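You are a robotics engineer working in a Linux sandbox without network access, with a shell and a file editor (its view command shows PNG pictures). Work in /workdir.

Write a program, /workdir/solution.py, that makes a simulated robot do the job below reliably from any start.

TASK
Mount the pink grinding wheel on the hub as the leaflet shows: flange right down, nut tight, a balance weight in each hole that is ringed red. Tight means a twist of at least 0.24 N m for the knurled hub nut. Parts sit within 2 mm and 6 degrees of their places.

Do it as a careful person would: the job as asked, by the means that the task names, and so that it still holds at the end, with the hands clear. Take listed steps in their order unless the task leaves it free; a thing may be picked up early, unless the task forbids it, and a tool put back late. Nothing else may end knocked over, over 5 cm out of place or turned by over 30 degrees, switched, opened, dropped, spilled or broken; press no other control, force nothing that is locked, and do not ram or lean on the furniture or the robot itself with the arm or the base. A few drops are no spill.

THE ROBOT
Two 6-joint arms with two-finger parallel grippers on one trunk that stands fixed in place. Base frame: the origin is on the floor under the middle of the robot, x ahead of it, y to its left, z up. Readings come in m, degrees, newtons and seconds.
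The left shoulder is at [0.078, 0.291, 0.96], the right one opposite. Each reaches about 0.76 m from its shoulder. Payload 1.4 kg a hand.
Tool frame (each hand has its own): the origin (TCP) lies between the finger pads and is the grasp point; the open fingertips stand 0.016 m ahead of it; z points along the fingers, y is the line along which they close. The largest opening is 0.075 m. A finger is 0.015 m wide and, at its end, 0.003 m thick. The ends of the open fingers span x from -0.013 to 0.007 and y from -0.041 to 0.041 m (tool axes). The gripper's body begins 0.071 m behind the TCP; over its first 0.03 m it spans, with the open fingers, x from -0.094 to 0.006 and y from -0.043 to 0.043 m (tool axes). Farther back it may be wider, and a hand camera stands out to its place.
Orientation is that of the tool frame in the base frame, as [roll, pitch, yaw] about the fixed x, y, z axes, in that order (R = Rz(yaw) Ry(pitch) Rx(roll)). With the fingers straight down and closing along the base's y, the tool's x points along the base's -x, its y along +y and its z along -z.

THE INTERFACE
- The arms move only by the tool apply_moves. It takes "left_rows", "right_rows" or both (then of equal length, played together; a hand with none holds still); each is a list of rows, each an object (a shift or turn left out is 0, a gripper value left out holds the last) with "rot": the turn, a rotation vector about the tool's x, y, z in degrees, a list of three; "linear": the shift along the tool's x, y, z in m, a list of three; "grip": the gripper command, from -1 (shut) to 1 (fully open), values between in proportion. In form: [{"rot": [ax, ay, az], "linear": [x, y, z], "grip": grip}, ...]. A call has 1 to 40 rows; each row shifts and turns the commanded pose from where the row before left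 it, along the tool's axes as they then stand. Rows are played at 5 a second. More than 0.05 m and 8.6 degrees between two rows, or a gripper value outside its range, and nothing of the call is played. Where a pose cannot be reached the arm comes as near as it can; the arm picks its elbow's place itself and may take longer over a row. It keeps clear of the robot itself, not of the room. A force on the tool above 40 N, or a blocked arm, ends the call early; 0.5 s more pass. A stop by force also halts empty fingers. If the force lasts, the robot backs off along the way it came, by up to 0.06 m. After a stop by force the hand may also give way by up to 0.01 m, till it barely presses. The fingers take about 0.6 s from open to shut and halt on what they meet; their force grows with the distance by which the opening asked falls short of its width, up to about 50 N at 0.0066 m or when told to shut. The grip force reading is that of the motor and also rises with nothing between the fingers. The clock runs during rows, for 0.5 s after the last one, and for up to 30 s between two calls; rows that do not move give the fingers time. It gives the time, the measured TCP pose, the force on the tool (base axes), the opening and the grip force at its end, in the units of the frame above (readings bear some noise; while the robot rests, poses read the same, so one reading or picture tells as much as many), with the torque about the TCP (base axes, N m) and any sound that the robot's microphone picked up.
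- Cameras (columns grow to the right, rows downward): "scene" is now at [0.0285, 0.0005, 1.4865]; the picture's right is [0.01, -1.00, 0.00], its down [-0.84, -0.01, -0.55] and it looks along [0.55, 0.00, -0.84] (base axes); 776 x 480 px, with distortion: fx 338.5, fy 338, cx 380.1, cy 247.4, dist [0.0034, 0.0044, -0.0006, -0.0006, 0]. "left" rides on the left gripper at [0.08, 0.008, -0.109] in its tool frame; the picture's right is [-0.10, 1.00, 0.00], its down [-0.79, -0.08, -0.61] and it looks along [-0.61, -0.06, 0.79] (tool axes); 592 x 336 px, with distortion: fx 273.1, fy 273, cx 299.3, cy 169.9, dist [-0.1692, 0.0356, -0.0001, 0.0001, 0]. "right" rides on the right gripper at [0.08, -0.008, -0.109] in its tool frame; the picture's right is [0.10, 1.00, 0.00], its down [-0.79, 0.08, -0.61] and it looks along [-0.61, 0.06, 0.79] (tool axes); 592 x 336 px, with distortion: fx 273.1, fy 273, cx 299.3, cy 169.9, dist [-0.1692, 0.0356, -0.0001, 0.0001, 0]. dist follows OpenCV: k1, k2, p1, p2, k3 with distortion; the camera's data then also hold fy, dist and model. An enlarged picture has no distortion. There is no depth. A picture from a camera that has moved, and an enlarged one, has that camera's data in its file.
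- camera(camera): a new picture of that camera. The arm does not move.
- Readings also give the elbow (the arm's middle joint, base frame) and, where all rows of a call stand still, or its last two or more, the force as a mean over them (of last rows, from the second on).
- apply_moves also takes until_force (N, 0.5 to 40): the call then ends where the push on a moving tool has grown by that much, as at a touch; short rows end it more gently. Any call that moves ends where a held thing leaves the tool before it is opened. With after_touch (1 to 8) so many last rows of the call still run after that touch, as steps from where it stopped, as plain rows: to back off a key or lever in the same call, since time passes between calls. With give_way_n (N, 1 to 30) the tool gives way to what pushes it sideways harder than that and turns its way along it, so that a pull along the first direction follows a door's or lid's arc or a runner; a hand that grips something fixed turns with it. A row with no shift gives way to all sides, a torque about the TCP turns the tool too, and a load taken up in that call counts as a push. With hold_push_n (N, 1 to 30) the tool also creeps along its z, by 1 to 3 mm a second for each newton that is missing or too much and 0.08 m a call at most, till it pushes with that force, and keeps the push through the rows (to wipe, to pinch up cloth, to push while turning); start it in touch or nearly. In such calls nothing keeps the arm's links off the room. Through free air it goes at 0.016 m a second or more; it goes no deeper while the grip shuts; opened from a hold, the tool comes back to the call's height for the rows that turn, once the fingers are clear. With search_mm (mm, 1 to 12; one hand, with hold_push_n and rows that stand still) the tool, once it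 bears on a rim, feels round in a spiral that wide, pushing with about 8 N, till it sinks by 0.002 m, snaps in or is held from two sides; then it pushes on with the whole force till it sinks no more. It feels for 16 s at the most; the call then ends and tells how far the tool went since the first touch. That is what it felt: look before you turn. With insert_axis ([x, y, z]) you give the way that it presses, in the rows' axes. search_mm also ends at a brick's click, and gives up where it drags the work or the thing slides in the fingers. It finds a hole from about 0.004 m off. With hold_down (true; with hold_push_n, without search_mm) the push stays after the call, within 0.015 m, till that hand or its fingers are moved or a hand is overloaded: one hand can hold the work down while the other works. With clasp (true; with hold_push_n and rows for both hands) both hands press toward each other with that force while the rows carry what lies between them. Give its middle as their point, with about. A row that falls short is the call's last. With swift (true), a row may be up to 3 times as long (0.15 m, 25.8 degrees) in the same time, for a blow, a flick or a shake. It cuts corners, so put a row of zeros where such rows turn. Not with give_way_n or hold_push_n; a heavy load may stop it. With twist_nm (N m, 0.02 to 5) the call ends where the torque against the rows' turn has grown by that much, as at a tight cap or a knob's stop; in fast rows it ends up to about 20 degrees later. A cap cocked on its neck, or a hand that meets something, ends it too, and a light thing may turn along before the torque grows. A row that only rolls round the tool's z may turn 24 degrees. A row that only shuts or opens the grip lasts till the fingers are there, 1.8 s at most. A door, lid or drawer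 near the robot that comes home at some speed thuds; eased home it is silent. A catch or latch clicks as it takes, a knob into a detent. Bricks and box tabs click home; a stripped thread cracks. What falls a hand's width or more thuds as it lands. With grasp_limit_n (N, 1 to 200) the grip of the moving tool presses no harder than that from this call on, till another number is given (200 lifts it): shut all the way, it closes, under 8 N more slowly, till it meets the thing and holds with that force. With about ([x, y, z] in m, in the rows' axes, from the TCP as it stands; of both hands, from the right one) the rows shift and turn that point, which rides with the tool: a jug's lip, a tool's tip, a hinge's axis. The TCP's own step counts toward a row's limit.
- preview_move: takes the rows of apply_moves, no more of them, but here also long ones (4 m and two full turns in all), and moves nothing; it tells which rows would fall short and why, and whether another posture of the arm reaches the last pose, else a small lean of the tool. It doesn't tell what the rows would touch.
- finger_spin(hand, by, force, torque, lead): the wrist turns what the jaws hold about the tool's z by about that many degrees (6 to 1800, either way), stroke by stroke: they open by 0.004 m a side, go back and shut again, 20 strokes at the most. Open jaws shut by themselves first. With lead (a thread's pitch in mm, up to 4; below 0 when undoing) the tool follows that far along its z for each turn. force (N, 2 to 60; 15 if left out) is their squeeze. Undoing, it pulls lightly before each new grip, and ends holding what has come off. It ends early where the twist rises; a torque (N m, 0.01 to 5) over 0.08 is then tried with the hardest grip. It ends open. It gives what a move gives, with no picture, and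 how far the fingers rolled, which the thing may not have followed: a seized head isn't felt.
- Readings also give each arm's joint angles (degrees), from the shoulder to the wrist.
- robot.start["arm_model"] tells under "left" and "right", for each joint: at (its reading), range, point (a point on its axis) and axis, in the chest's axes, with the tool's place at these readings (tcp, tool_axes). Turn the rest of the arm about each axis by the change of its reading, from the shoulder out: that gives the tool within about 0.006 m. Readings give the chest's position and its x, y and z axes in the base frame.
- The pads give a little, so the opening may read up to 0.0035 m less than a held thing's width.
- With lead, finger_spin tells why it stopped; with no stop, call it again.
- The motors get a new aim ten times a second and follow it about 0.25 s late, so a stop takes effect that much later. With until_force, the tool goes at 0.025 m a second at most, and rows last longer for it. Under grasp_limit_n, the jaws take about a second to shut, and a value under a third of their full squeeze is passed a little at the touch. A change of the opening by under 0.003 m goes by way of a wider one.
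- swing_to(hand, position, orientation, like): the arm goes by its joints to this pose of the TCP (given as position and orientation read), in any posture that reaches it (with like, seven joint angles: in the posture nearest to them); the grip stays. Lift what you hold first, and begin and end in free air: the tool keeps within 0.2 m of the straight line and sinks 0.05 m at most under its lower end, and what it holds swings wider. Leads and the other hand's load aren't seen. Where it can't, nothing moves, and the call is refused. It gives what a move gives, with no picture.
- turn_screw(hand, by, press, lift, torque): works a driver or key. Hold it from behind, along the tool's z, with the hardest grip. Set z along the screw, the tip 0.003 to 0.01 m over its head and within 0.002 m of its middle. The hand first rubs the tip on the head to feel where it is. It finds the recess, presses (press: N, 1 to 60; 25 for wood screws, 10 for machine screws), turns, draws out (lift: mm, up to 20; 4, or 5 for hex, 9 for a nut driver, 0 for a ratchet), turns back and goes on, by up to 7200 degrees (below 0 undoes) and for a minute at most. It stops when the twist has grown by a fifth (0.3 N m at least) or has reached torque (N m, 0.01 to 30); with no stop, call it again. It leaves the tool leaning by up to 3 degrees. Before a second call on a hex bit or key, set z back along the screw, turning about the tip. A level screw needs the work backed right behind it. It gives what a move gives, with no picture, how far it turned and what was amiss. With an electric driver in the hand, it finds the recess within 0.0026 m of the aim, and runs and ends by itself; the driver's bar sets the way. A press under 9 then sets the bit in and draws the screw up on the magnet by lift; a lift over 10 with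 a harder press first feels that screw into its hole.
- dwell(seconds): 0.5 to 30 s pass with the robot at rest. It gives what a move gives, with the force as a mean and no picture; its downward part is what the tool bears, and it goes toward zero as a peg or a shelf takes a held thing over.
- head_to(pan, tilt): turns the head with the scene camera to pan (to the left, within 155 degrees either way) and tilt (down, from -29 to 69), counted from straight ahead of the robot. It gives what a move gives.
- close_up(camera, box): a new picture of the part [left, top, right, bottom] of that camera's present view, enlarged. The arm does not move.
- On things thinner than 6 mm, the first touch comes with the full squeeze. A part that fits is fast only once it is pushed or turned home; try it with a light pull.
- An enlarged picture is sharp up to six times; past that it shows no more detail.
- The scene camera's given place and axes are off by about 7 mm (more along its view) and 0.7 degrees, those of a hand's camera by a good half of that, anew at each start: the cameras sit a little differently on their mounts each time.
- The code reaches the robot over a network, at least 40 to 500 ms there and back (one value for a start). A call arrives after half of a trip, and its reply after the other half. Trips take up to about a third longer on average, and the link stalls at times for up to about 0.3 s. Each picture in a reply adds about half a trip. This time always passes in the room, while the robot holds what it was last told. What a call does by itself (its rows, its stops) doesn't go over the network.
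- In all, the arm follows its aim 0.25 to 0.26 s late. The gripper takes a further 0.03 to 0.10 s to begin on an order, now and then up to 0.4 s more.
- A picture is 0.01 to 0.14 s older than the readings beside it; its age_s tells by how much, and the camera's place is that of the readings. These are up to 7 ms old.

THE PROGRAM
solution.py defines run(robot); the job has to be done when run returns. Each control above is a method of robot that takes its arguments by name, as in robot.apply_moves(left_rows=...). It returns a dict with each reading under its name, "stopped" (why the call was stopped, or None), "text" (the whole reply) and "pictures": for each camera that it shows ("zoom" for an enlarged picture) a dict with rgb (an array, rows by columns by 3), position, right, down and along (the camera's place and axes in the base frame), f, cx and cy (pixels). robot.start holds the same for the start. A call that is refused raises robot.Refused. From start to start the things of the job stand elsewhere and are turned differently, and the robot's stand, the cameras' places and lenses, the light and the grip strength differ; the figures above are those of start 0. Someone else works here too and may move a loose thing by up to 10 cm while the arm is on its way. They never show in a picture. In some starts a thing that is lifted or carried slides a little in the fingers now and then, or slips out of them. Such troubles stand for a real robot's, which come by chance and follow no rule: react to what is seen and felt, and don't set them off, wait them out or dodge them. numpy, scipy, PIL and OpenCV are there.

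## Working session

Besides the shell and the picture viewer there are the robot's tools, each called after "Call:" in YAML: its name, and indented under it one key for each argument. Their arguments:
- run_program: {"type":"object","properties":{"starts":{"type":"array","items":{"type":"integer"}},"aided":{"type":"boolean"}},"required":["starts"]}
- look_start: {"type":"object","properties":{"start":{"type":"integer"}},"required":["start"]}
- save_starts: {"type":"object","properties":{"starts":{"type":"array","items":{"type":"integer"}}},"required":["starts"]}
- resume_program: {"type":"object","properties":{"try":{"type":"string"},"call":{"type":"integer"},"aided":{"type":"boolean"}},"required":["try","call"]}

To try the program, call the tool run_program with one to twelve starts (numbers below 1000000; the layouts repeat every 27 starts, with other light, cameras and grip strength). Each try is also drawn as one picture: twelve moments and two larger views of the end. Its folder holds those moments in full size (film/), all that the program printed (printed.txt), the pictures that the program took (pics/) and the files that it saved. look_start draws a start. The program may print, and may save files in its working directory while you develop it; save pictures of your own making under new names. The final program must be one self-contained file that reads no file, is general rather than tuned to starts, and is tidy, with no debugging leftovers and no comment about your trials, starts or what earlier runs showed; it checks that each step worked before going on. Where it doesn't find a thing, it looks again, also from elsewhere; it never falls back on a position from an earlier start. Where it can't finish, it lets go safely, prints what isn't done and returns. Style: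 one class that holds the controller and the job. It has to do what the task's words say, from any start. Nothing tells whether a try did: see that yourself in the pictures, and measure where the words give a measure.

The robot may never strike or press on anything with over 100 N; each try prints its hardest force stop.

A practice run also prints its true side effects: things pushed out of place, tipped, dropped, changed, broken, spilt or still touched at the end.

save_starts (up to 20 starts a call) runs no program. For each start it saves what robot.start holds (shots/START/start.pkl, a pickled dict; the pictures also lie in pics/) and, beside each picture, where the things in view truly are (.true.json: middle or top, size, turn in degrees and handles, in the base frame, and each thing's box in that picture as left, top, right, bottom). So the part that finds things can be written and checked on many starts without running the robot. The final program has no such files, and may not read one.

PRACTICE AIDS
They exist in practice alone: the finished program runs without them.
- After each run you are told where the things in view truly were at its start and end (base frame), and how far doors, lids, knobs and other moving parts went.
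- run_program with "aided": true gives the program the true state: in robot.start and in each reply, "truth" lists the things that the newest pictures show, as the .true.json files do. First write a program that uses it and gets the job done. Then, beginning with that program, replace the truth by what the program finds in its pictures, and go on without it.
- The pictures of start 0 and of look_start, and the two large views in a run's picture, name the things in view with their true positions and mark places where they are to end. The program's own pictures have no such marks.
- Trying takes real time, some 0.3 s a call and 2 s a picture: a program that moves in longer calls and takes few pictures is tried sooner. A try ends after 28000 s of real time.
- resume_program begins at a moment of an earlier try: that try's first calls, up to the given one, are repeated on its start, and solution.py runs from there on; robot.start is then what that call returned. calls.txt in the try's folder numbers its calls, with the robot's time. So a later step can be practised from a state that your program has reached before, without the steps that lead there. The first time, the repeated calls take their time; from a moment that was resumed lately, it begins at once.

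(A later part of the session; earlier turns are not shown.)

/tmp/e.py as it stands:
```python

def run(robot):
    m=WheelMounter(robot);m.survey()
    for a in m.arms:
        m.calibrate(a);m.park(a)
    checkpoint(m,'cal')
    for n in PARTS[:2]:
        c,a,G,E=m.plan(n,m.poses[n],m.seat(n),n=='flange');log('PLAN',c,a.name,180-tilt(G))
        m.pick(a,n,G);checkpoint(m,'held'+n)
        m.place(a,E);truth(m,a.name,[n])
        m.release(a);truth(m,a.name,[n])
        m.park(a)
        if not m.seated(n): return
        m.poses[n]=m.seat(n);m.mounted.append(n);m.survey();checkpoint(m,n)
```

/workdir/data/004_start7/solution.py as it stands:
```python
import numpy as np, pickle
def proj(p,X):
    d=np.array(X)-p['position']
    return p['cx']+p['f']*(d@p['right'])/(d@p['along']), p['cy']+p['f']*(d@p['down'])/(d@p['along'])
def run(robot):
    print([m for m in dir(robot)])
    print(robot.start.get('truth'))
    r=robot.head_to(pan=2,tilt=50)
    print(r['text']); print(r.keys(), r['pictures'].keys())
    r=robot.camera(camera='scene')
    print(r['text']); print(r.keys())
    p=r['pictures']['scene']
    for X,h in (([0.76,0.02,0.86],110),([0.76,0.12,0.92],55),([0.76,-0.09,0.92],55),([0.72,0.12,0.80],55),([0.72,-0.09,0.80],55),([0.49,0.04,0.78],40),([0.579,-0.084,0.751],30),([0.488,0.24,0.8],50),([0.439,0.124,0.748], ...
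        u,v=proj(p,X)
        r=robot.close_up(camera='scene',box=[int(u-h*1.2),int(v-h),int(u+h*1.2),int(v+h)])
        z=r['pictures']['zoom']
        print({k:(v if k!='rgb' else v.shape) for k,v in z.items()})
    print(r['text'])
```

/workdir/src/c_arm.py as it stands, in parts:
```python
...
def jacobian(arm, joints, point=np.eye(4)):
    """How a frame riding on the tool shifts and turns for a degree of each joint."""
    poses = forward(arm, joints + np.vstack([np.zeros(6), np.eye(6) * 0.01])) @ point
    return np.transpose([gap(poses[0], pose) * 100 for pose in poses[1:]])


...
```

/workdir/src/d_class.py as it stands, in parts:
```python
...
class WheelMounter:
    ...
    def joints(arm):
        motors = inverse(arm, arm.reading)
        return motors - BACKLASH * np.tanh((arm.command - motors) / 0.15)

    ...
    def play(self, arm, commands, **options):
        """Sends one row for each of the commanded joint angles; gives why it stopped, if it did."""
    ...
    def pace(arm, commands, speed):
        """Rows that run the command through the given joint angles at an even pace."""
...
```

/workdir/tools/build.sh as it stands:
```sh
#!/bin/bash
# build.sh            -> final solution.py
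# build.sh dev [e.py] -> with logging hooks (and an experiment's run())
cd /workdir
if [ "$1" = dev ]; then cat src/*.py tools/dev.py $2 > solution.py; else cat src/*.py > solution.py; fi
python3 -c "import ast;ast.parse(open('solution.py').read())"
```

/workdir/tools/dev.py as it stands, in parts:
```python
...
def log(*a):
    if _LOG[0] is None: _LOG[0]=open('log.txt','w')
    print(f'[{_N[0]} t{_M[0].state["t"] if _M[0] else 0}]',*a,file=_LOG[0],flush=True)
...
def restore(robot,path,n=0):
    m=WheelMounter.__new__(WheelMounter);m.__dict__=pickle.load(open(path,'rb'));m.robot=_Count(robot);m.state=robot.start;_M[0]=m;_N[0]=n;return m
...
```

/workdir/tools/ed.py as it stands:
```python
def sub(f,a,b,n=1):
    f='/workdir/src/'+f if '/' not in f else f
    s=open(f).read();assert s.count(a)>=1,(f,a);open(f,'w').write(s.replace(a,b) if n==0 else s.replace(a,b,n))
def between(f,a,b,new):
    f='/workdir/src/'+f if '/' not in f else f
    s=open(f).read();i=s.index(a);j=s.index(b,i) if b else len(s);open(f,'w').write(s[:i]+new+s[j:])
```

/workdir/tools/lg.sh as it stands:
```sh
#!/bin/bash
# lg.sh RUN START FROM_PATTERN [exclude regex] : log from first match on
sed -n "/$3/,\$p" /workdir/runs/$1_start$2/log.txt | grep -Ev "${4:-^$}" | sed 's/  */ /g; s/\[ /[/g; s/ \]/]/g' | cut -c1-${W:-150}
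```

Call:
run_program:
  starts: [4,3]
  aided: true

```text
start 4: the program ran to its end; ended at 210 s after 160 calls; force stops 0; side effects: none; picture: runs/024_start4/film.png
truly, at the start (base frame, m): pink grinding wheel middle [0.414, 0.164, 0.814], turned -63.0 degrees; wheel flange middle [0.55, -0.066, 0.751], turned -21.0 degrees; balance weight middle [0.386, -0.036, 0.751], turned 40.0 degrees; balance weight middle [0.376, -0.179, 0.751], turned -165.0 degrees; knurled hub nut middle [0.362, 0.021, 0.748], turned -31.0 degrees; wheel cradle middle [0.414, 0.164, 0.762], turned -63.0 degrees; small beech block middle [0.442, -0.16, 0.751], turned -90.0 degrees
truly, at the end (base frame, m): pink grinding wheel middle [0.502, 0.05, 0.81], turned -49.0 degrees; wheel flange middle [0.502, 0.05, 0.829], turned -88.0 degrees; balance weight middle [0.369, -0.039, 0.746], turned 100.0 degrees; balance weight middle [0.376, -0.179, 0.751], turned -165.0 degrees; knurled hub nut middle [0.362, 0.021, 0.748], turned -31.0 degrees

start 3: the program crashed; ended at 218 s after 371 calls; force stops 0; side effects: new wheel is still touched; picture: runs/024_start3/film.png
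truly, at the start (base frame, m): pink grinding wheel middle [0.438, 0.369, 0.814], turned -112.0 degrees; wheel flange middle [0.492, -0.018, 0.751], turned -120.0 degrees; balance weight middle [0.405, 0.004, 0.751], turned 131.0 degrees; balance weight middle [0.475, -0.126, 0.751], turned 36.0 degrees; knurled hub nut middle [0.267, 0.153, 0.748], turned -83.0 degrees; wheel cradle middle [0.438, 0.369, 0.762], turned -112.0 degrees; small beech block middle [0.392, -0.06, 0.751], turned -90.0 degrees; leaflet middle [0.669, 0.239, 0.873], turned -91.0 degrees
truly, at the end (base frame, m): pink grinding wheel middle [0.451, 0.151, 0.9], turned -152.0 degrees; wheel flange middle [0.492, -0.018, 0.751], turned -120.0 degrees; balance weight middle [0.405, 0.004, 0.751], turned 131.0 degrees; balance weight middle [0.475, -0.126, 0.751], turned 36.0 degrees; knurled hub nut middle [0.267, 0.153, 0.748], turned -83.0 degrees; wheel cradle middle [0.431, 0.357, 0.762], turned -112.0 degrees; small beech block middle [0.392, -0.06, 0.751], turned -90.0 degrees; leaflet middle [0.669, 0.239, 0.873], turned -91.0 degrees
Traceback (most recent call last):
  File "solution.py", line 1153, in run
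    m.place(a,E);truth(m,a.name,[n])
    ~~~~~~~^^^^^
  File "solution.py", line 1120, in g
    r=f(self,*a,**k)
  File "solution.py", line 1059, in place
    self.enter(arm, rim, across)
    ~~~~~~~~~~^^^^^^^^^^^^^^^^^^
  File "solution.py", line 1033, in enter
    raise RuntimeError(f'the {arm.held} does not go on')
RuntimeError: the wheel does not go on
```

```bash
cd /workdir && W=120 tools/lg.sh 024 4 'PLACE' ' fit | tap | follow ' | head -70;  W=120 tools/lg.sh 024 3 'PLACE' ' fit | tap | follow ' | head -70
```

```text
[43 t68.1] PLACE ['left']
[47 t78.2] SIGHT from seat [4.4 0.4 74.2] axis [1.4 -1.3] yaw -143.2
[49 t78.2] SIGHT from seat [4.4 0.3 74.2] axis [1.4 -1.3] yaw -143.0
[52 t81.5] SIGHT from seat [0.9 1.4 58.7] axis [0.5 -0.2] yaw -143.4
[55 t83.7] SIGHT from seat [-0.6 -1.1 60.3] axis [0.1 0.6] yaw -143.8
[55 t83.7] settle 8 calls, left [1.1 0.4 -1.5 0.3 -0.3 1.3]
[56 t86.9] dip 0.012 got [-0.04 1.46 0.03 -0.01 -0.1 -0.09] lead [0.29 1.54 -0.08 0.86 0.06 0.16]
[58 t86.9] SIGHT from seat [-1.8 0.8 50.1] axis [0.8 -0.5] yaw -143.7
[60 t86.9] SIGHT from seat [-1.7 0.8 50.] axis [0.8 -0.5] yaw -143.8
[63 t90.5] SIGHT from seat [-1.2 -0.1 17.7] axis [0.2 0.3] yaw -143.6
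[66 t92.7] SIGHT from seat [0.4 -0.4 17.8] axis [0.2 0.4] yaw -143.9
[66 t92.7] settle 8 calls, left [0.2 -0.5 0.7 0.1 -0.4 1.4]
[67 t95.9] dip 0.012 got [-0.04 0.83 0.08 -0.02 0. -0.03] lead [-0.04 2.17 0. -0.1 -0.52 0.06]
[69 t95.9] SIGHT from seat [-0.5 0.9 12.3] axis [0.5 -0.3] yaw -143.8
[70 t103.3] work_in got [0.13 4.25 -4.85 -2.02 -1.76 2.1] lead [-0.2 0.23 0.41 0.27 0.36 -1.19]
[72 t103.3] SIGHT from seat [0.8 -0.1 -0.] axis [-0.2 -0.3] yaw -142.2
[73 t103.3] TRUTH pink grinding wheel [0.502, 0.05, 0.811] yaw -49.0 tilt 179
[76 t108.0] grip (0.04,) 0.04 0.0
[78 t110.3] TRUTH pink grinding wheel [0.502, 0.05, 0.81] yaw -49.0 tilt 180
[80 t118.6] SEATED wheel True
[80 t118.6] SURVEY []
[90 t120.2] CHECKPOINT wheel
[90 t120.2] PLAN 2.218151889552727 right 30.0
[90 t120.2] PICK ['right', 'flange']
[91 t125.0] grip (0.075,) 0.0751 0.1
[94 t132.5] grip (0.052,) 0.0522 0.0
[98 t136.5] settle 3 calls, left [0.1 1.3 2.7 0.1 -0.5 0.3]
[104 t143.3] settle 5 calls, left [-0.3 0.2 0.1 -1.4 -0.1 -0.2]
[105 t145.0] grip (0,) 0.0323 50.9
[106 t147.7] CHECKPOINT heldflange
[106 t147.7] PLACE ['right']
[110 t158.4] SIGHT from seat [-16.8 -3.4 41.] axis [3.4 0.5] yaw -2.1
[112 t158.4] SIGHT from seat [-16.8 -3.4 41.] axis [3.4 0.4] yaw -2.1
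[115 t162.0] SIGHT from seat [-4.7 -2.1 45.4] axis [-0.7 1.6] yaw -0.6
[118 t164.6] SIGHT from seat [-3.5 -1.3 44.] axis [-1. 1.5] yaw -0.6
[121 t166.8] SIGHT from seat [1.4 2.5 45.9] axis [-2. 0.6] yaw -0.7
[124 t169.0] SIGHT from seat [-4.1 -0.7 42.1] axis [-0.7 1.4] yaw -0.5
[127 t171.3] SIGHT from seat [-0.4 0.5 43.6] axis [-1.6 1.1] yaw -0.6
[127 t171.3] settle 17 calls, left [-0.2 0. -0.8 0.8 1.4 0.6]
[128 t175.1] dip 0.012 got [-0.14 1.22 0.72 -0.21 -0.38 0.07] lead [0.13 2.14 -0.9 1.12 -0.06 -0.]
[130 t175.1] SIGHT from seat [-3.2 -2.1 30.5] axis [-0.5 2.2] yaw -0.7
[132 t175.1] SIGHT from seat [-3.1 -2.2 30.5] axis [-0.6 2.1] yaw -0.7
[135 t178.4] SIGHT from seat [-1.4 -1.2 21.6] axis [0.5 2.3] yaw -0.8
[138 t180.6] SIGHT from seat [0.1 0.6 23.4] axis [-0.9 1.9] yaw -0.8
[138 t180.6] settle 8 calls, left [0.2 0. 1.1 1.5 0.8 0.8]
[139 t184.2] dip 0.012 got [0.01 0.68 0.45 -0.35 -0.13 0.11] lead [-0.02 2.55 -0.35 0.86 0.34 -0.09]
[141 t184.2] SIGHT from seat [-0.4 -0.2 17.6] axis [0.5 2.2] yaw -0.8
[142 t191.6] work_in got [-0.42 -1.62 6.66 -7. -1.36 -0.46] lead [0.02 -0.03 1.68 -1.86 0.14 -0.36]
[144 t191.6] SIGHT from seat [-0.7 0.1 0.5] axis [-0.5 0.3] yaw -0.2
[145 t191.6] TRUTH wheel flange [0.502, 0.05, 0.829] yaw -88.0 tilt 0
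[148 t196.7] grip (0.046,) 0.0468 0.1
[150 t199.0] TRUTH wheel flange [0.502, 0.05, 0.829] yaw -88.0 tilt 0
[152 t205.6] SEATED flange True
[152 t205.6] SURVEY []
[160 t207.1] CHECKPOINT flange
[45 t70.5] PLACE ['right']
[49 t79.1] SIGHT from seat [2.1 2.4 93.] axis [0.8 -0.6] yaw -55.5
[51 t79.1] SIGHT from seat [2.2 2.5 92.8] axis [0.7 -0.6] yaw -62.4
[52 t79.1] TEXT apply_moves ["right hand out of reach, approached as far as the arm can: row 5 (row 5: the arm would mee
[54 t81.3] SIGHT from seat [1.3 0. 74.9] axis [0.8 -0.5] yaw -48.9
[55 t81.3] TEXT apply_moves ["right hand out of reach, approached as far as the arm can: row 1 (row 1: the arm would mee
[57 t82.3] SIGHT from seat [1.3 0. 74.8] axis [0.7 -0.5] yaw -57.1
[58 t82.3] TEXT apply_moves ["right hand out of reach, approached as far as the arm can: row 1 (row 1: the arm would mee
[60 t83.3] SIGHT from seat [1.3 0.1 74.5] axis [0.7 -0.5] yaw -57.2
[61 t83.3] TEXT apply_moves ["right hand out of reach, approached as far as the arm can: row 1 (row 1: the arm would mee
[63 t84.5] SIGHT from seat [1.2 0. 74.4] axis [0.8 -0.5] yaw -50.6
[64 t84.5] TEXT apply_moves ["right hand out of reach, approached as far as the arm can: row 1 (row 1: the arm would mee
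[66 t85.5] SIGHT from seat [1.2 0. 74.3] axis [0.7 -0.5] yaw -53.0
[67 t85.5] TEXT apply_moves ["right hand out of reach, approached as far as the arm can: row 1 (row 1: the arm would mee
[69 t86.5] SIGHT from seat [1.2 0. 74.1] axis [0.8 -0.5] yaw -50.3
[70 t86.5] TEXT apply_moves ["right hand out of reach, approached as far as the arm can: row 1 (row 1: the arm would mee
[72 t87.5] SIGHT from seat [1.1 0. 74.] axis [0.8 -0.4] yaw -46.8
[73 t87.5] TEXT apply_moves ["right hand out of reach, approached as far as the arm can: row 1 (row 1: the arm would mee
[75 t88.6] SIGHT from seat [1.2 0. 73.7] axis [0.7 -0.5] yaw -54.4
[76 t88.6] TEXT apply_moves ["right hand out of reach, approached as far as the arm can: row 1 (row 1: the arm would mee
[78 t89.6] SIGHT from seat [1.1 0. 73.6] axis [0.7 -0.4] yaw -49.5
[79 t89.6] TEXT apply_moves ["right hand out of reach, approached as far as the arm can: row 1 (row 1: the arm would mee
[81 t90.6] SIGHT from seat [1.1 0. 73.5] axis [0.7 -0.4] yaw -45.6
[82 t90.6] TEXT apply_moves ["right hand out of reach, approached as far as the arm can: row 1 (row 1: the arm would mee
[84 t91.7] SIGHT from seat [1.1 0. 73.3] axis [0.7 -0.4] yaw -50.0
[85 t91.7] TEXT apply_moves ["right hand out of reach, approached as far as the arm can: row 1 (row 1: the arm would mee
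[87 t92.7] SIGHT from seat [1.1 0.1 73.1] axis [0.8 -0.4] yaw -45.8
[88 t92.7] TEXT apply_moves ["right hand out of reach, approached as far as the arm can: row 1 (row 1: the arm would mee
[90 t93.7] SIGHT from seat [1.1 0.1 72.9] axis [0.7 -0.4] yaw -48.5
[91 t93.7] TEXT apply_moves ["right hand out of reach, approached as far as the arm can: row 1 (row 1: the arm would mee
[93 t94.7] SIGHT from seat [1.1 0.1 72.7] axis [0.7 -0.4] yaw -51.2
[94 t94.7] TEXT apply_moves ["right hand out of reach, approached as far as the arm can: row 1 (row 1: the arm would mee
[96 t95.8] SIGHT from seat [1. -0. 72.8] axis [0.8 -0.4] yaw -39.6
[97 t95.8] TEXT apply_moves ["right hand out of reach, approached as far as the arm can: row 1 (row 1: the arm would mee
[99 t96.8] SIGHT from seat [0.9 -0.1 72.7] axis [0.8 -0.4] yaw -37.8
[100 t96.8] TEXT apply_moves ["right hand out of reach, approached as far as the arm can: row 1 (row 1: the arm would me
[102 t97.8] SIGHT from seat [0.9 -0.1 72.6] axis [0.8 -0.4] yaw -32.2
[103 t97.8] TEXT apply_moves ["right hand out of reach, approached as far as the arm can: row 1 (row 1: the arm would me
[105 t98.9] SIGHT from seat [0.8 -0.1 72.5] axis [0.8 -0.4] yaw -28.8
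[106 t98.9] TEXT apply_moves ["right hand out of reach, approached as far as the arm can: row 1 (row 1: the arm would me
[108 t99.9] SIGHT from seat [0.8 -0.1 72.4] axis [0.9 -0.3] yaw -22.1
[109 t99.9] TEXT apply_moves ["right hand out of reach, approached as far as the arm can: row 1 (row 1: the arm would me
[109 t100.9] settle 60 calls, left [-1.8 1.7 -13.6 -0.5 -0.6 0.2]
[110 t100.9] TEXT apply_moves ["right hand out of reach, approached as far as the arm can: row 1 (row 1: the arm would m
[110 t101.7] dip 0.012 got [0. 0.02 -0.01 -0.01 0. 0.] lead [0.15 3.99 0. -0.35 -0.33 -0.]
[112 t101.7] SIGHT from seat [0.7 -0.1 72.2] axis [0.9 -0.4] yaw -27.5
[113 t101.7] TEXT apply_moves ["right hand out of reach, approached as far as the arm can: row 6 (row 6: the arm would m
[113 t103.7] work_in got [-0.06 0.48 -0.79 -2.17 -0.07 0.08] lead [0.14 4.09 -1.4 -1.19 0.07 -1.52]
[115 t103.7] SIGHT from seat [1.1 2.5 77.1] axis [-0.1 -2.9] yaw -135.8
[116 t103.7] TEXT apply_moves ["right hand out of reach, approached as far as the arm can: row 4 (row 4: the arm would m
[118 t105.3] SIGHT from seat [1.1 -2.5 72.5] axis [0.7 -2.2] yaw -102.2
[119 t105.3] TEXT apply_moves ["right hand out of reach, approached as far as the arm can: row 1 (row 1: the arm would m
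[121 t106.4] SIGHT from seat [1.2 -2.6 72.2] axis [0.7 -2.2] yaw -103.9
[122 t106.4] TEXT apply_moves ["right hand out of reach, approached as far as the arm can: row 1 (row 1: the arm would m
[124 t107.4] SIGHT from seat [1.4 -2.7 71.9] axis [0.6 -2.2] yaw -105.2
[125 t107.4] TEXT apply_moves ["right hand out of reach, approached as far as the arm can: row 1 (row 1: the arm would m
[127 t108.5] SIGHT from seat [1.3 -2.9 72.] axis [0.7 -2.1] yaw -103.3
[128 t108.5] TEXT apply_moves ["right hand out of reach, approached as far as the arm can: row 1 (row 1: the arm would m
[130 t109.5] SIGHT from seat [1.5 -2.9 71.6] axis [0.6 -2.1] yaw -106.9
[131 t109.5] TEXT apply_moves ["right hand out of reach, approached as far as the arm can: row 1 (row 1: the arm would m
[133 t110.5] SIGHT from seat [1.5 -3. 71.5] axis [0.6 -2.1] yaw -103.8
[134 t110.5] TEXT apply_moves ["right hand out of reach, approached as far as the arm can: row 1 (row 1: the arm would m
[136 t111.6] SIGHT from seat [1.6 -3.1 71.4] axis [0.6 -2.1] yaw -103.6
[137 t111.6] TEXT apply_moves ["right hand out of reach, approached as far as the arm can: row 1 (row 1: the arm would m
[139 t112.6] SIGHT from seat [1.5 -3.3 71.4] axis [0.7 -2.1] yaw -102.7
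[140 t112.6] TEXT apply_moves ["right hand out of reach, approached as far as the arm can: row 1 (row 1: the arm would m
[142 t113.6] SIGHT from seat [1.7 -3.3 71.] axis [0.6 -2.1] yaw -105.2
[143 t113.6] TEXT apply_moves ["right hand out of reach, approached as far as the arm can: row 1 (row 1: the arm would m
[145 t114.7] SIGHT from seat [1.7 -3.5 71.] axis [0.6 -2.] yaw -104.0
[146 t114.7] TEXT apply_moves ["right hand out of reach, approached as far as the arm can: row 1 (row 1: the arm would m
```

```bash
cd /workdir; W=420 tools/lg.sh 024 3 'PLAN' ' fit | tap |SIGHT' | head -20;  W=150 tools/lg.sh 024 4 'PLAN 2.2' ' tap |SIGHT' | head -22; grep "fit weight" runs/024_start4/log.txt
```

```text
[32 t40.4] PLAN 22.41095727148847 right 90.0
[32 t40.4] PICK ['right', 'wheel']
[33 t41.4] grip (0.075,) 0.0747 0.1
[34 t50.3] follow r 2 [67. 56. 62. -7. -1. 3.] err [0.23 -0.34 -0.39 -0.72 -0.6 0.48] sag [-0. 0.2 -0.2 0.4 0.3 0.] lag [0.2 1.2 1.2 1.3 0.8 0.9]
[36 t51.6] grip (0.04,) 0.04 0.1
[37 t55.2] follow r 3 [58. 61. 63. -11. -8. -0.] err [0.28 -0.55 0.84 -0.15 0.82 0.11] sag [-0.2 0.3 -0.4 0.4 0.1 -0.] lag [0.3 1.5 1.6 1.2 1.2 1.]
[37 t55.2] settle 0 calls, left [1.9 0.9 -0.4 0.3 0.1 0.5]
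[38 t58.2] follow r 1 [58. 73. 41. -2. -8. -0.] err [-0.54 -0.35 -0.2 0.01 -0.29 0.07] sag [-0.1 0.4 -0.3 0.4 0.2 -0.] lag [0.5 1.7 1.5 1.2 1.1 1.]
[42 t63.6] settle 4 calls, left [-0.7 1.2 1.2 -0.7 -0. -0.4]
[43 t64.9] grip (0,) 0.0156 56.5
[44 t67.7] follow r 2 [58. 72. 39. 7. -9. -0.] err [-0.03 2.28 1.62 2. -0.06 -0.06] sag [-0.1 -1.6 -1.8 -1.5 0.2 -0.] lag [0.5 1.9 1.5 1.1 1.1 1.]
[45 t70.5] follow r 2 [58. 70. 39. 7. -9. -0.] err [-0.16 0.79 1.6 1.71 -0.03 -0.01] sag [-0.1 -2.3 -3.1 -2.7 0.2 -0.] lag [0.5 2. 1.6 1.3 1.1 1.]
[45 t70.5] CHECKPOINT heldwheel
[45 t70.5] PLACE ['right']
[46 t77.0] follow r 2 [71. 56. 89. -54. 64. -84.] err [-0.18 -0.12 -0.92 -0. 0.03 1.54] sag [0.1 -2.2 -2.2 -2.7 0.2 -1.5] lag [0.5 2. 1.6 1.3 1.1 1.]
[47 t79.1] follow r 2 [71. 62. 86. -59. 64. -86.] err [-0.05 -0.24 -1.63 -0.08 0.19 -0.47] sag [0.1 -2. -1. -2.6 0.2 -1.] lag [0.5 2. 1.3 1.3 1.1 1.]
[52 t79.1] TEXT apply_moves ["right hand out of reach, approached as far as the arm can: row 5 (row 5: the arm would meet the robot's body; short by 0.01 m and 0.0 degrees)"]
[52 t81.3] follow r 1 [71. 64. 86. -61. 64. -86.] err [0.07 -1.88 0.06 1.06 0.2 0.11] sag [0.1 -0.2 -1. -3.6 0.2 -1.] lag [0.5 2.1 1.3 1.3 1.1 1.]
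[55 t81.3] TEXT apply_moves ["right hand out of reach, approached as far as the arm can: row 1 (row 1: the arm would meet the robot's body; short by 0.008 m and 1.0 degrees)"]
[55 t82.3] follow r 1 [71. 65. 86. -61. 64. -86.] err [-0.06 -1.91 -0.04 0.98 0.78 -0.1] sag [0.1 1.3 -1. -4.2 -0.3 -1.] lag [0.5 2.1 1.3 1.4 1.1 1.]
[90 t120.2] PLAN 2.218151889552727 right 30.0
[90 t120.2] PICK ['right', 'flange']
[91 t125.0] grip (0.075,) 0.0751 0.1
[92 t130.8] follow r 1 [23. 44. 79. 23. -20. -43.] err [0.37 -0.73 -0.42 0.72 -0.81 -0.5] sag [-0.4 0.3 0.2 -0.1 0.2 0.1] lag [0.8 1.3 1.3 1.6 1.5 1.2
[93 t130.8] fit flange q 0.74 d [-9. 1.3 5.8 0.3 1.1 -1.9] at [541.8 -60.6 745.9] tilt 0.8
[94 t132.5] grip (0.052,) 0.0522 0.0
[95 t134.7] follow r 1 [23. 44. 85. 18. -19. -42.] err [-0.03 0.1 0.66 0.05 0.53 0.25] sag [-0.4 0.3 -0. -0.1 -0. -0.] lag [0.8 1.3 0.9 1.6 1.2 1.1]
[96 t134.7] fit flange q 0.81 d [-2.1 -0.8 -1.2 -0.2 1.4 -2.1] at [548.8 -62.7 738.9] tilt 1.3
[98 t136.5] fit flange q 0.83 d [0.1 -0.2 0.1 -0.1 1.5 -1.9] at [551. -62.2 740.2] tilt 1.3
[98 t136.5] settle 3 calls, left [0.1 1.3 2.7 0.1 -0.5 0.3]
[99 t139.2] follow r 1 [24. 49. 83. 14. -18. -41.] err [-0.27 -0.31 0.35 -0.39 0.08 0.02] sag [-0.4 0.3 -0.2 0. -0. -0.] lag [0.9 1.4 1.1 1.5 1.2 1.1]
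[100 t139.2] fit flange q 0.83 d [0. 1.4 -0.5 -0.2 1.4 -2.] at [550.9 -60.6 739.6] tilt 1.3
[101 t141.5] follow r 1 [24. 50. 83. 14. -20. -41.] err [-0.14 -0.02 0.1 0.06 0.06 -0.12] sag [-0.4 0.3 -0.2 0. -0.1 -0.] lag [0.9 1.4 1.1 1.5 1.2 1.1
[102 t141.5] fit flange q 0.84 d [0.2 -0.8 0. -0.1 1.4 -1.9] at [551. -62.7 740.1] tilt 1.2
[104 t143.3] fit flange q 0.86 d [0. 0.5 0.3 -0.1 1.4 -2.] at [550.9 -61.4 740.4] tilt 1.2
[104 t143.3] settle 5 calls, left [-0.3 0.2 0.1 -1.4 -0.1 -0.2]
[105 t145.0] grip (0,) 0.0323 50.9
[106 t147.7] follow r 2 [24. 47. 80. 24. -20. -41.] err [-0.24 2.67 0.65 0.79 -0.08 -0.18] sag [-0.4 -0.8 -0.3 -0.3 -0.1 -0.] lag [0.9 2.7 1.4 1.1 1.2
[106 t147.7] CHECKPOINT heldflange
[106 t147.7] PLACE ['right']
[107 t155.9] follow r 3 [46. 50. 43. 55. 23. 41.] err [-0.22 2.26 -1.19 1.54 -0.62 0.06] sag [-0.3 -1.5 0. -0.8 0.1 -0.] lag [1.1 1.5 0.8 0.3 1.5 1.]
[108 t158.4] follow r 1 [46. 47. 57. 44. 23. 41.] err [-0.22 1.06 0.69 1.17 -0.33 0.04] sag [-0.3 -1.9 -0.3 -1.2 0.1 -0.] lag [1.1 2. 0.4 0.9 1.6 1.]
[14 t10.0]   fit weight q 0.71 d [ 1.9  0.  -0.3 -0.1 -0.9  0.2] at [384.3 -33.5 743. ] tilt 0.9
[14 t10.0]   fit weight q 0.29 d [ 3.4 -2.9  0.  -0.   0.   9.1] at [371.8 -36.4 749.3] tilt 90.0
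[15 t10.0]   fit weight q 0.74 d [ 1.5  0.1 -1.3 -0.5 -0.7 -0.1] at [ 376.5 -177.7  742. ] tilt 0.8
[15 t10.0]   fit weight q 0.35 d [  4.5   5.6  -0.4   0.    0.2 -26.5] at [ 365.5 -172.1  748.9] tilt 90.2
[86 t120.2]   fit weight q 0.74 d [ 1.7 -1.3 -1.  -0.5 -0.7  0.1] at [ 376.4 -177.6  742.3] tilt 0.8
[86 t120.2]   fit weight q 0.36 d [  4.8   4.1  -0.5   0.    0.3 -26.4] at [ 365.5 -172.2  748.8] tilt 90.3
[87 t120.2]   fit weight q 0.17 d [-13.5 -11.1  -0.5   0.1   0.1  -0. ] at [927.4 496.6 742.8] tilt 0.2
[87 t120.2]   fit weight q 0.38 d [ 22.1 -10.8   0.2   0.1  -0.1  95.9] at [949.1 496.9 749.5] tilt 89.9
[88 t120.2]   fit weight q 0.25 d [10.5 -1.9  0.2  0.1  0.1 -0.1] at [951.4 536.  743.5] tilt 0.1
[88 t120.2]   fit weight q 0.34 d [ 20.3  18.2   0.4  -0.   -0.  -47.9] at [947.2 556.1 749.7] tilt 90.0
[89 t120.2]   fit weight q 0.38 d [-0.4 -1.9 -0.1  0.4  0.3 -0.1] at [792.1 149.7 743.2] tilt 0.5
[89 t120.2]   fit weight q 0.41 d [ 17.3 -15.    1.1  -0.    0.   97.1] at [795.7 136.6 750.4] tilt 90.0
[90 t120.2]   fit weight q 0.35 d [-1.5  1.4  0.2 -0.3 -0.2 -0.2] at [356.1 -37.6 743.5] tilt 0.3
[90 t120.2]   fit weight q 0.76 d [  35.1    4.4   -3.1   -1.5   -0.1 -169.3] at [378.7 -34.6 746.2] tilt 89.0
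[157 t207.1]   fit weight q 0.74 d [ 0.6 -0.1 -1.  -0.5 -0.7 -0.1] at [ 376.5 -177.7  742.3] tilt 0.9
[157 t207.1]   fit weight q 0.35 d [  3.4   5.3  -0.1   0.    0.2 -25.9] at [ 365.3 -172.3  749.2] tilt 90.2
[158 t207.1]   fit weight q 0.22 d [-13.6 -15.2  -0.7   0.2   0.2   0.1] at [927.4 490.9 742.6] tilt 0.3
[158 t207.1]   fit weight q 0.39 d [21.9 -6.7  0.3  0.1 -0.1 96.5] at [948.9 499.4 749.6] tilt 89.9
[159 t207.1]   fit weight q 0.20 d [14.7  0.5  0.3 -0.  -0.   0. ] at [955.6 538.4 743.6] tilt 0.0
[159 t207.1]   fit weight q 0.33 d [ 29.6  -2.2  -0.4  -0.1   0.1 104.6] at [956.6 535.7 748.9] tilt 90.1
[160 t207.1]   fit weight q 0.34 d [-1.  -0.5  0.3 -0.8  0.3 -1.6] at [355.4 -39.6 743.6] tilt 0.8
[160 t207.1]   fit weight q 0.76 d [  36.4    4.4   -3.    -0.9   -0.1 -169.3] at [378.8 -34.6 746.3] tilt 89.4
```

View /workdir/runs/024_start3/film.png

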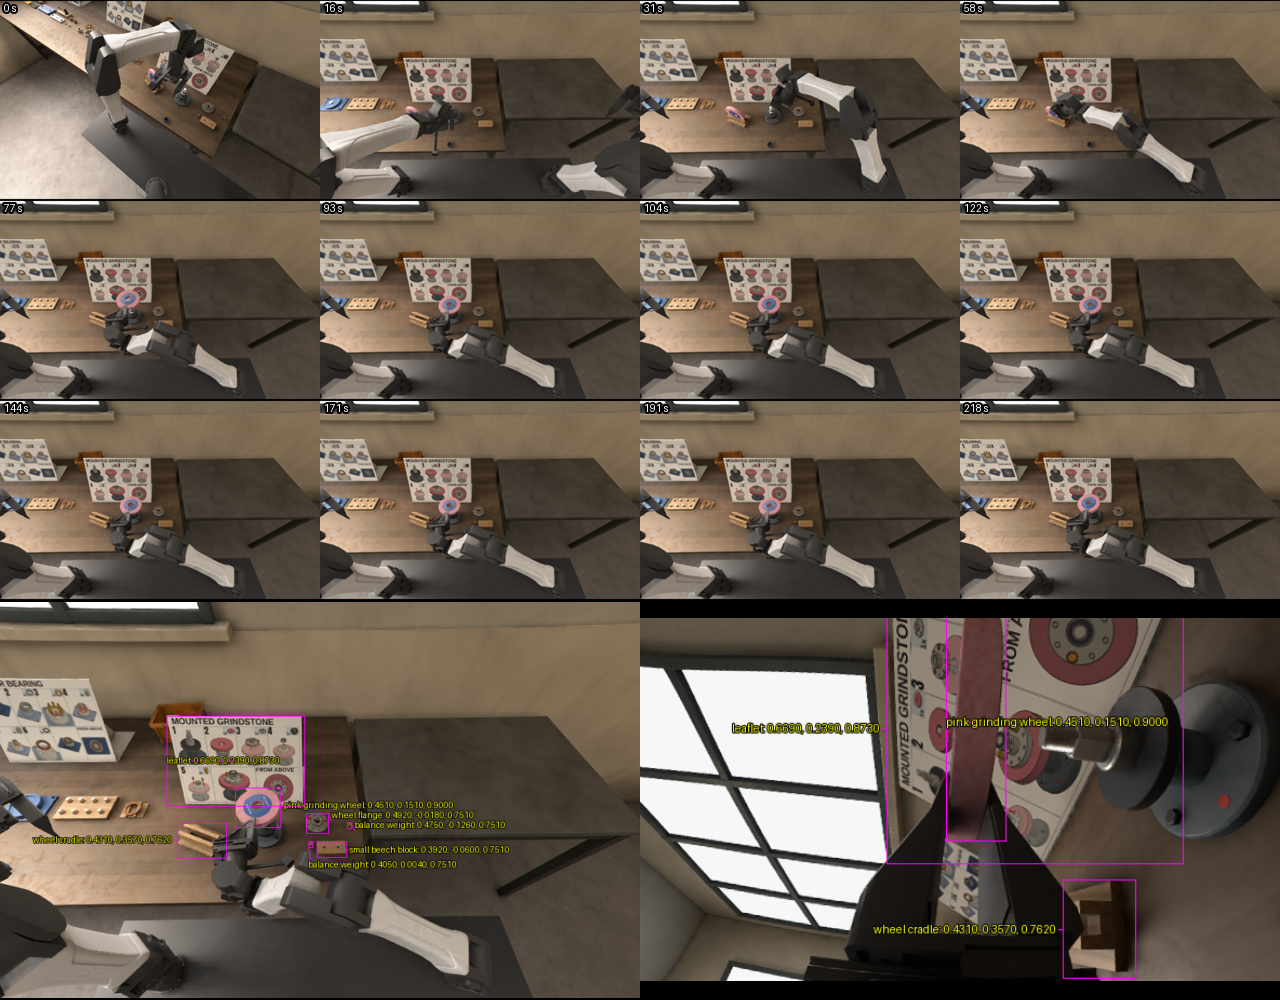

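View /workdir/runs/024_start4/film.png

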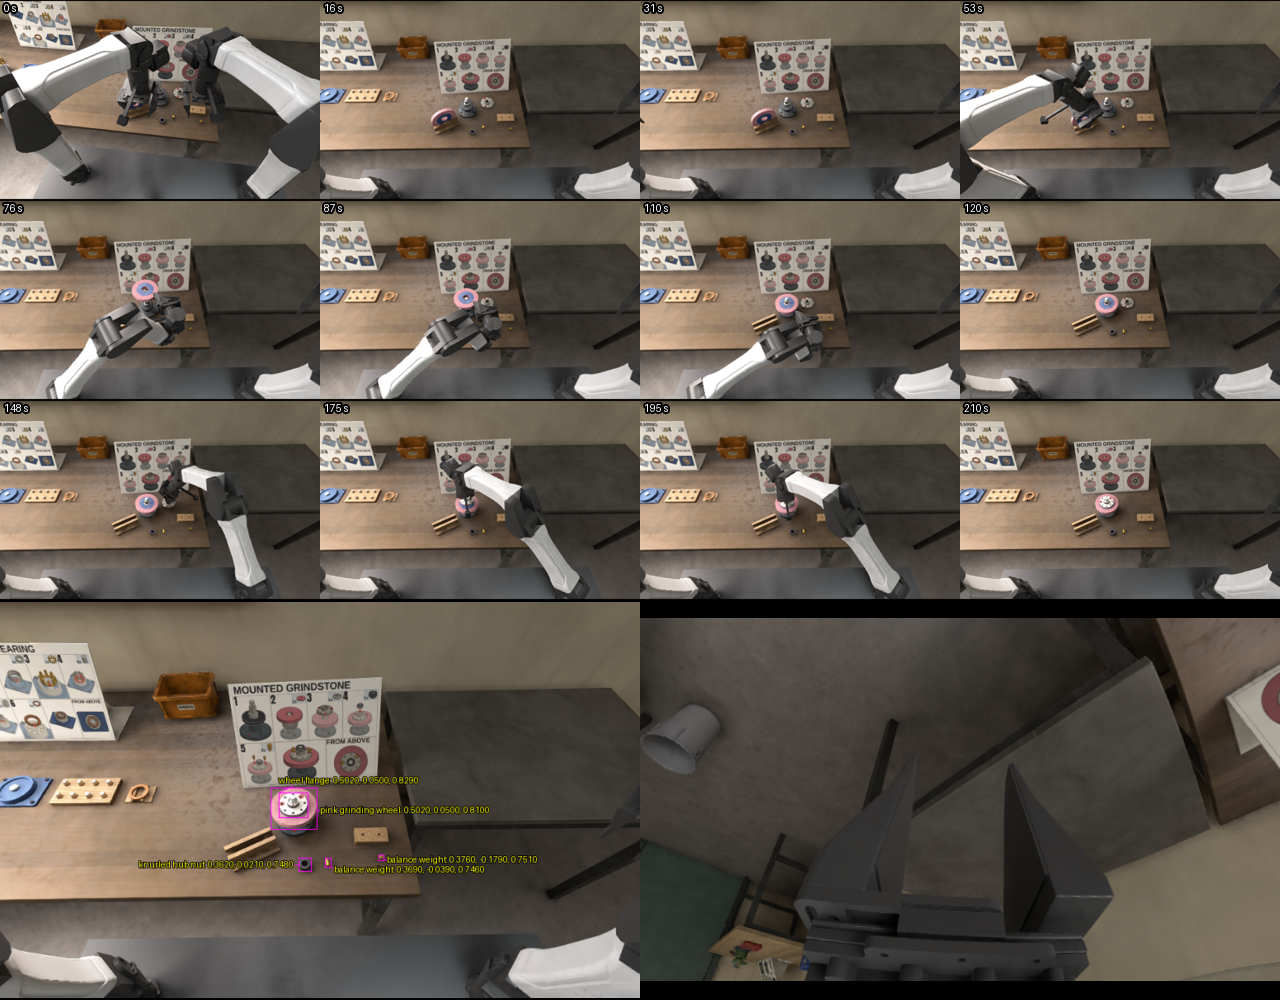

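```bash
cd /workdir && cp /tmp/e.py tools/e_two.py && cp runs/024_start3/cp_heldwheel.pkl data/cp/s3_held.pkl && cp runs/024_start4/cp_flange.pkl data/cp/s4_flange.pkl && cat > /tmp/e2.py <<'E'

def run(robot):
    m=restore(robot,'/workdir/data/cp/s3_held.pkl',45);a=m.arms[1]
    for Q in ([40,45,45,7,-9,0],[20,20,80,40,0,0],[30,40,90,-50,64,-86],[20,30,80,-20,10,-86]):
        us=[]
        for s in(1,-1):
            a.sag=np.zeros(6)
            m.play(a,m.pace(a,np.array(Q)-s*7,.6));m.play(a,m.pace(a,np.array(Q),.3)+[np.array(Q)]*3)
            us.append(a.command-m.joints(a))
        J=jacobian(a,m.joints(a),a.hold)[2]*57.3
        log('SAG',(us[0]+us[1])/2,'lag',(us[0]-us[1])/2,'lever',J,'ratio',(us[0]+us[1])/2/np.where(abs(J)>.03,J,np.inf))
E
tools/build.sh dev /tmp/e2.py
```

```text
(no output)
```

Call:
resume_program:
  try: "024_start3"
  call: 45

```text
start 3: the program ran to its end; ended at 135 s after 16 calls; force stops 0; side effects: new wheel is still touched; new wheel does not stay where it was left; picture: runs/025_start3/film.png
truly, at the start (base frame, m): pink grinding wheel middle [0.438, 0.369, 0.814], turned -112.0 degrees; wheel flange middle [0.492, -0.018, 0.751], turned -120.0 degrees; balance weight middle [0.405, 0.004, 0.751], turned 131.0 degrees; balance weight middle [0.475, -0.126, 0.751], turned 36.0 degrees; knurled hub nut middle [0.267, 0.153, 0.748], turned -83.0 degrees; wheel cradle middle [0.438, 0.369, 0.762], turned -112.0 degrees; small beech block middle [0.392, -0.06, 0.751], turned -90.0 degrees; leaflet middle [0.669, 0.239, 0.873], turned -91.0 degrees
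truly, at the end (base frame, m): pink grinding wheel middle [0.731, -0.147, 1.033], turned -146.0 degrees; wheel flange middle [0.492, -0.018, 0.751], turned -120.0 degrees; balance weight middle [0.405, 0.004, 0.751], turned 131.0 degrees; balance weight middle [0.475, -0.126, 0.751], turned 36.0 degrees; knurled hub nut middle [0.267, 0.153, 0.748], turned -83.0 degrees; wheel cradle middle [0.446, 0.35, 0.762], turned -113.0 degrees; small beech block middle [0.392, -0.06, 0.751], turned -90.0 degrees; leaflet middle [0.669, 0.239, 0.873], turned -91.0 degrees
```

```bash
cd /workdir && ls runs | tail -2; grep -h "SAG\|TEXT" runs/025*/log.txt | sed 's/  */ /g'
```

```text
024_start4
025_start3
[49 t83.4] TEXT apply_moves ['stops so far: 1', 'stopped in row 21 (right hand): the arm was blocked; the commanded pose is now the measured one']
[49 t88.7] SAG [ 0.22 0.19 -0.82 -2.14 0.24 0.5 ] lag [ 0.22 0.19 -0.82 -2.14 0.24 0.5 ] lever [ 0. -0.7 -0.5 -0.25 -0.01 0. ] ratio [ 0. -0.28 1.64 8.69 0. 0. ]
[50 t88.7] TEXT apply_moves ['stops so far: 1']
[51 t92.8] TEXT apply_moves ['stops so far: 1']
[52 t97.0] TEXT apply_moves ['stops so far: 1']
[53 t99.0] TEXT apply_moves ['stops so far: 1']
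[53 t102.7] SAG [ 0.23 -0.66 -4.05 2.42 1.12 -0.87] lag [0.64 1.45 1.28 0.55 0.85 0.98] lever [ 0. -0.48 -0.38 -0.13 -0. 0. ] ratio [ 0. 1.38 10.74 -19.25 0. -0. ]
[54 t102.7] TEXT apply_moves ['stops so far: 1']
[55 t108.3] TEXT apply_moves ['stops so far: 1']
[56 t112.4] TEXT apply_moves ['stops so far: 1']
[57 t114.5] TEXT apply_moves ['stops so far: 1']
[57 t118.5] SAG [ 0.09 -2.98 1.36 -1.93 -0.91 -3.36] lag [0.44 1.73 1.56 1.29 0.22 1.12] lever [ 0. -0.52 -0.34 -0.12 -0.01 -0.05] ratio [ 0. 5.7 -4.03 15.87 -0. 64.83]
[58 t118.5] TEXT apply_moves ['stops so far: 1']
[59 t122.2] TEXT apply_moves ['stops so far: 1']
[60 t127.1] TEXT apply_moves ['stops so far: 1']
[61 t129.7] TEXT apply_moves ['stops so far: 2', 'stopped in row 21 (right hand): the arm was blocked; the commanded pose is now the measured one']
[61 t134.9] SAG [ 0.31 -0.33 -0.36 -0.62 0.3 -0.9 ] lag [ 0.31 -0.33 -0.36 -0.62 0.3 -0.9 ] lever [ 0. -0.67 -0.52 -0.28 0.02 -0.05] ratio [ 0. 0.5 0.69 2.27 0. 17.84]
```

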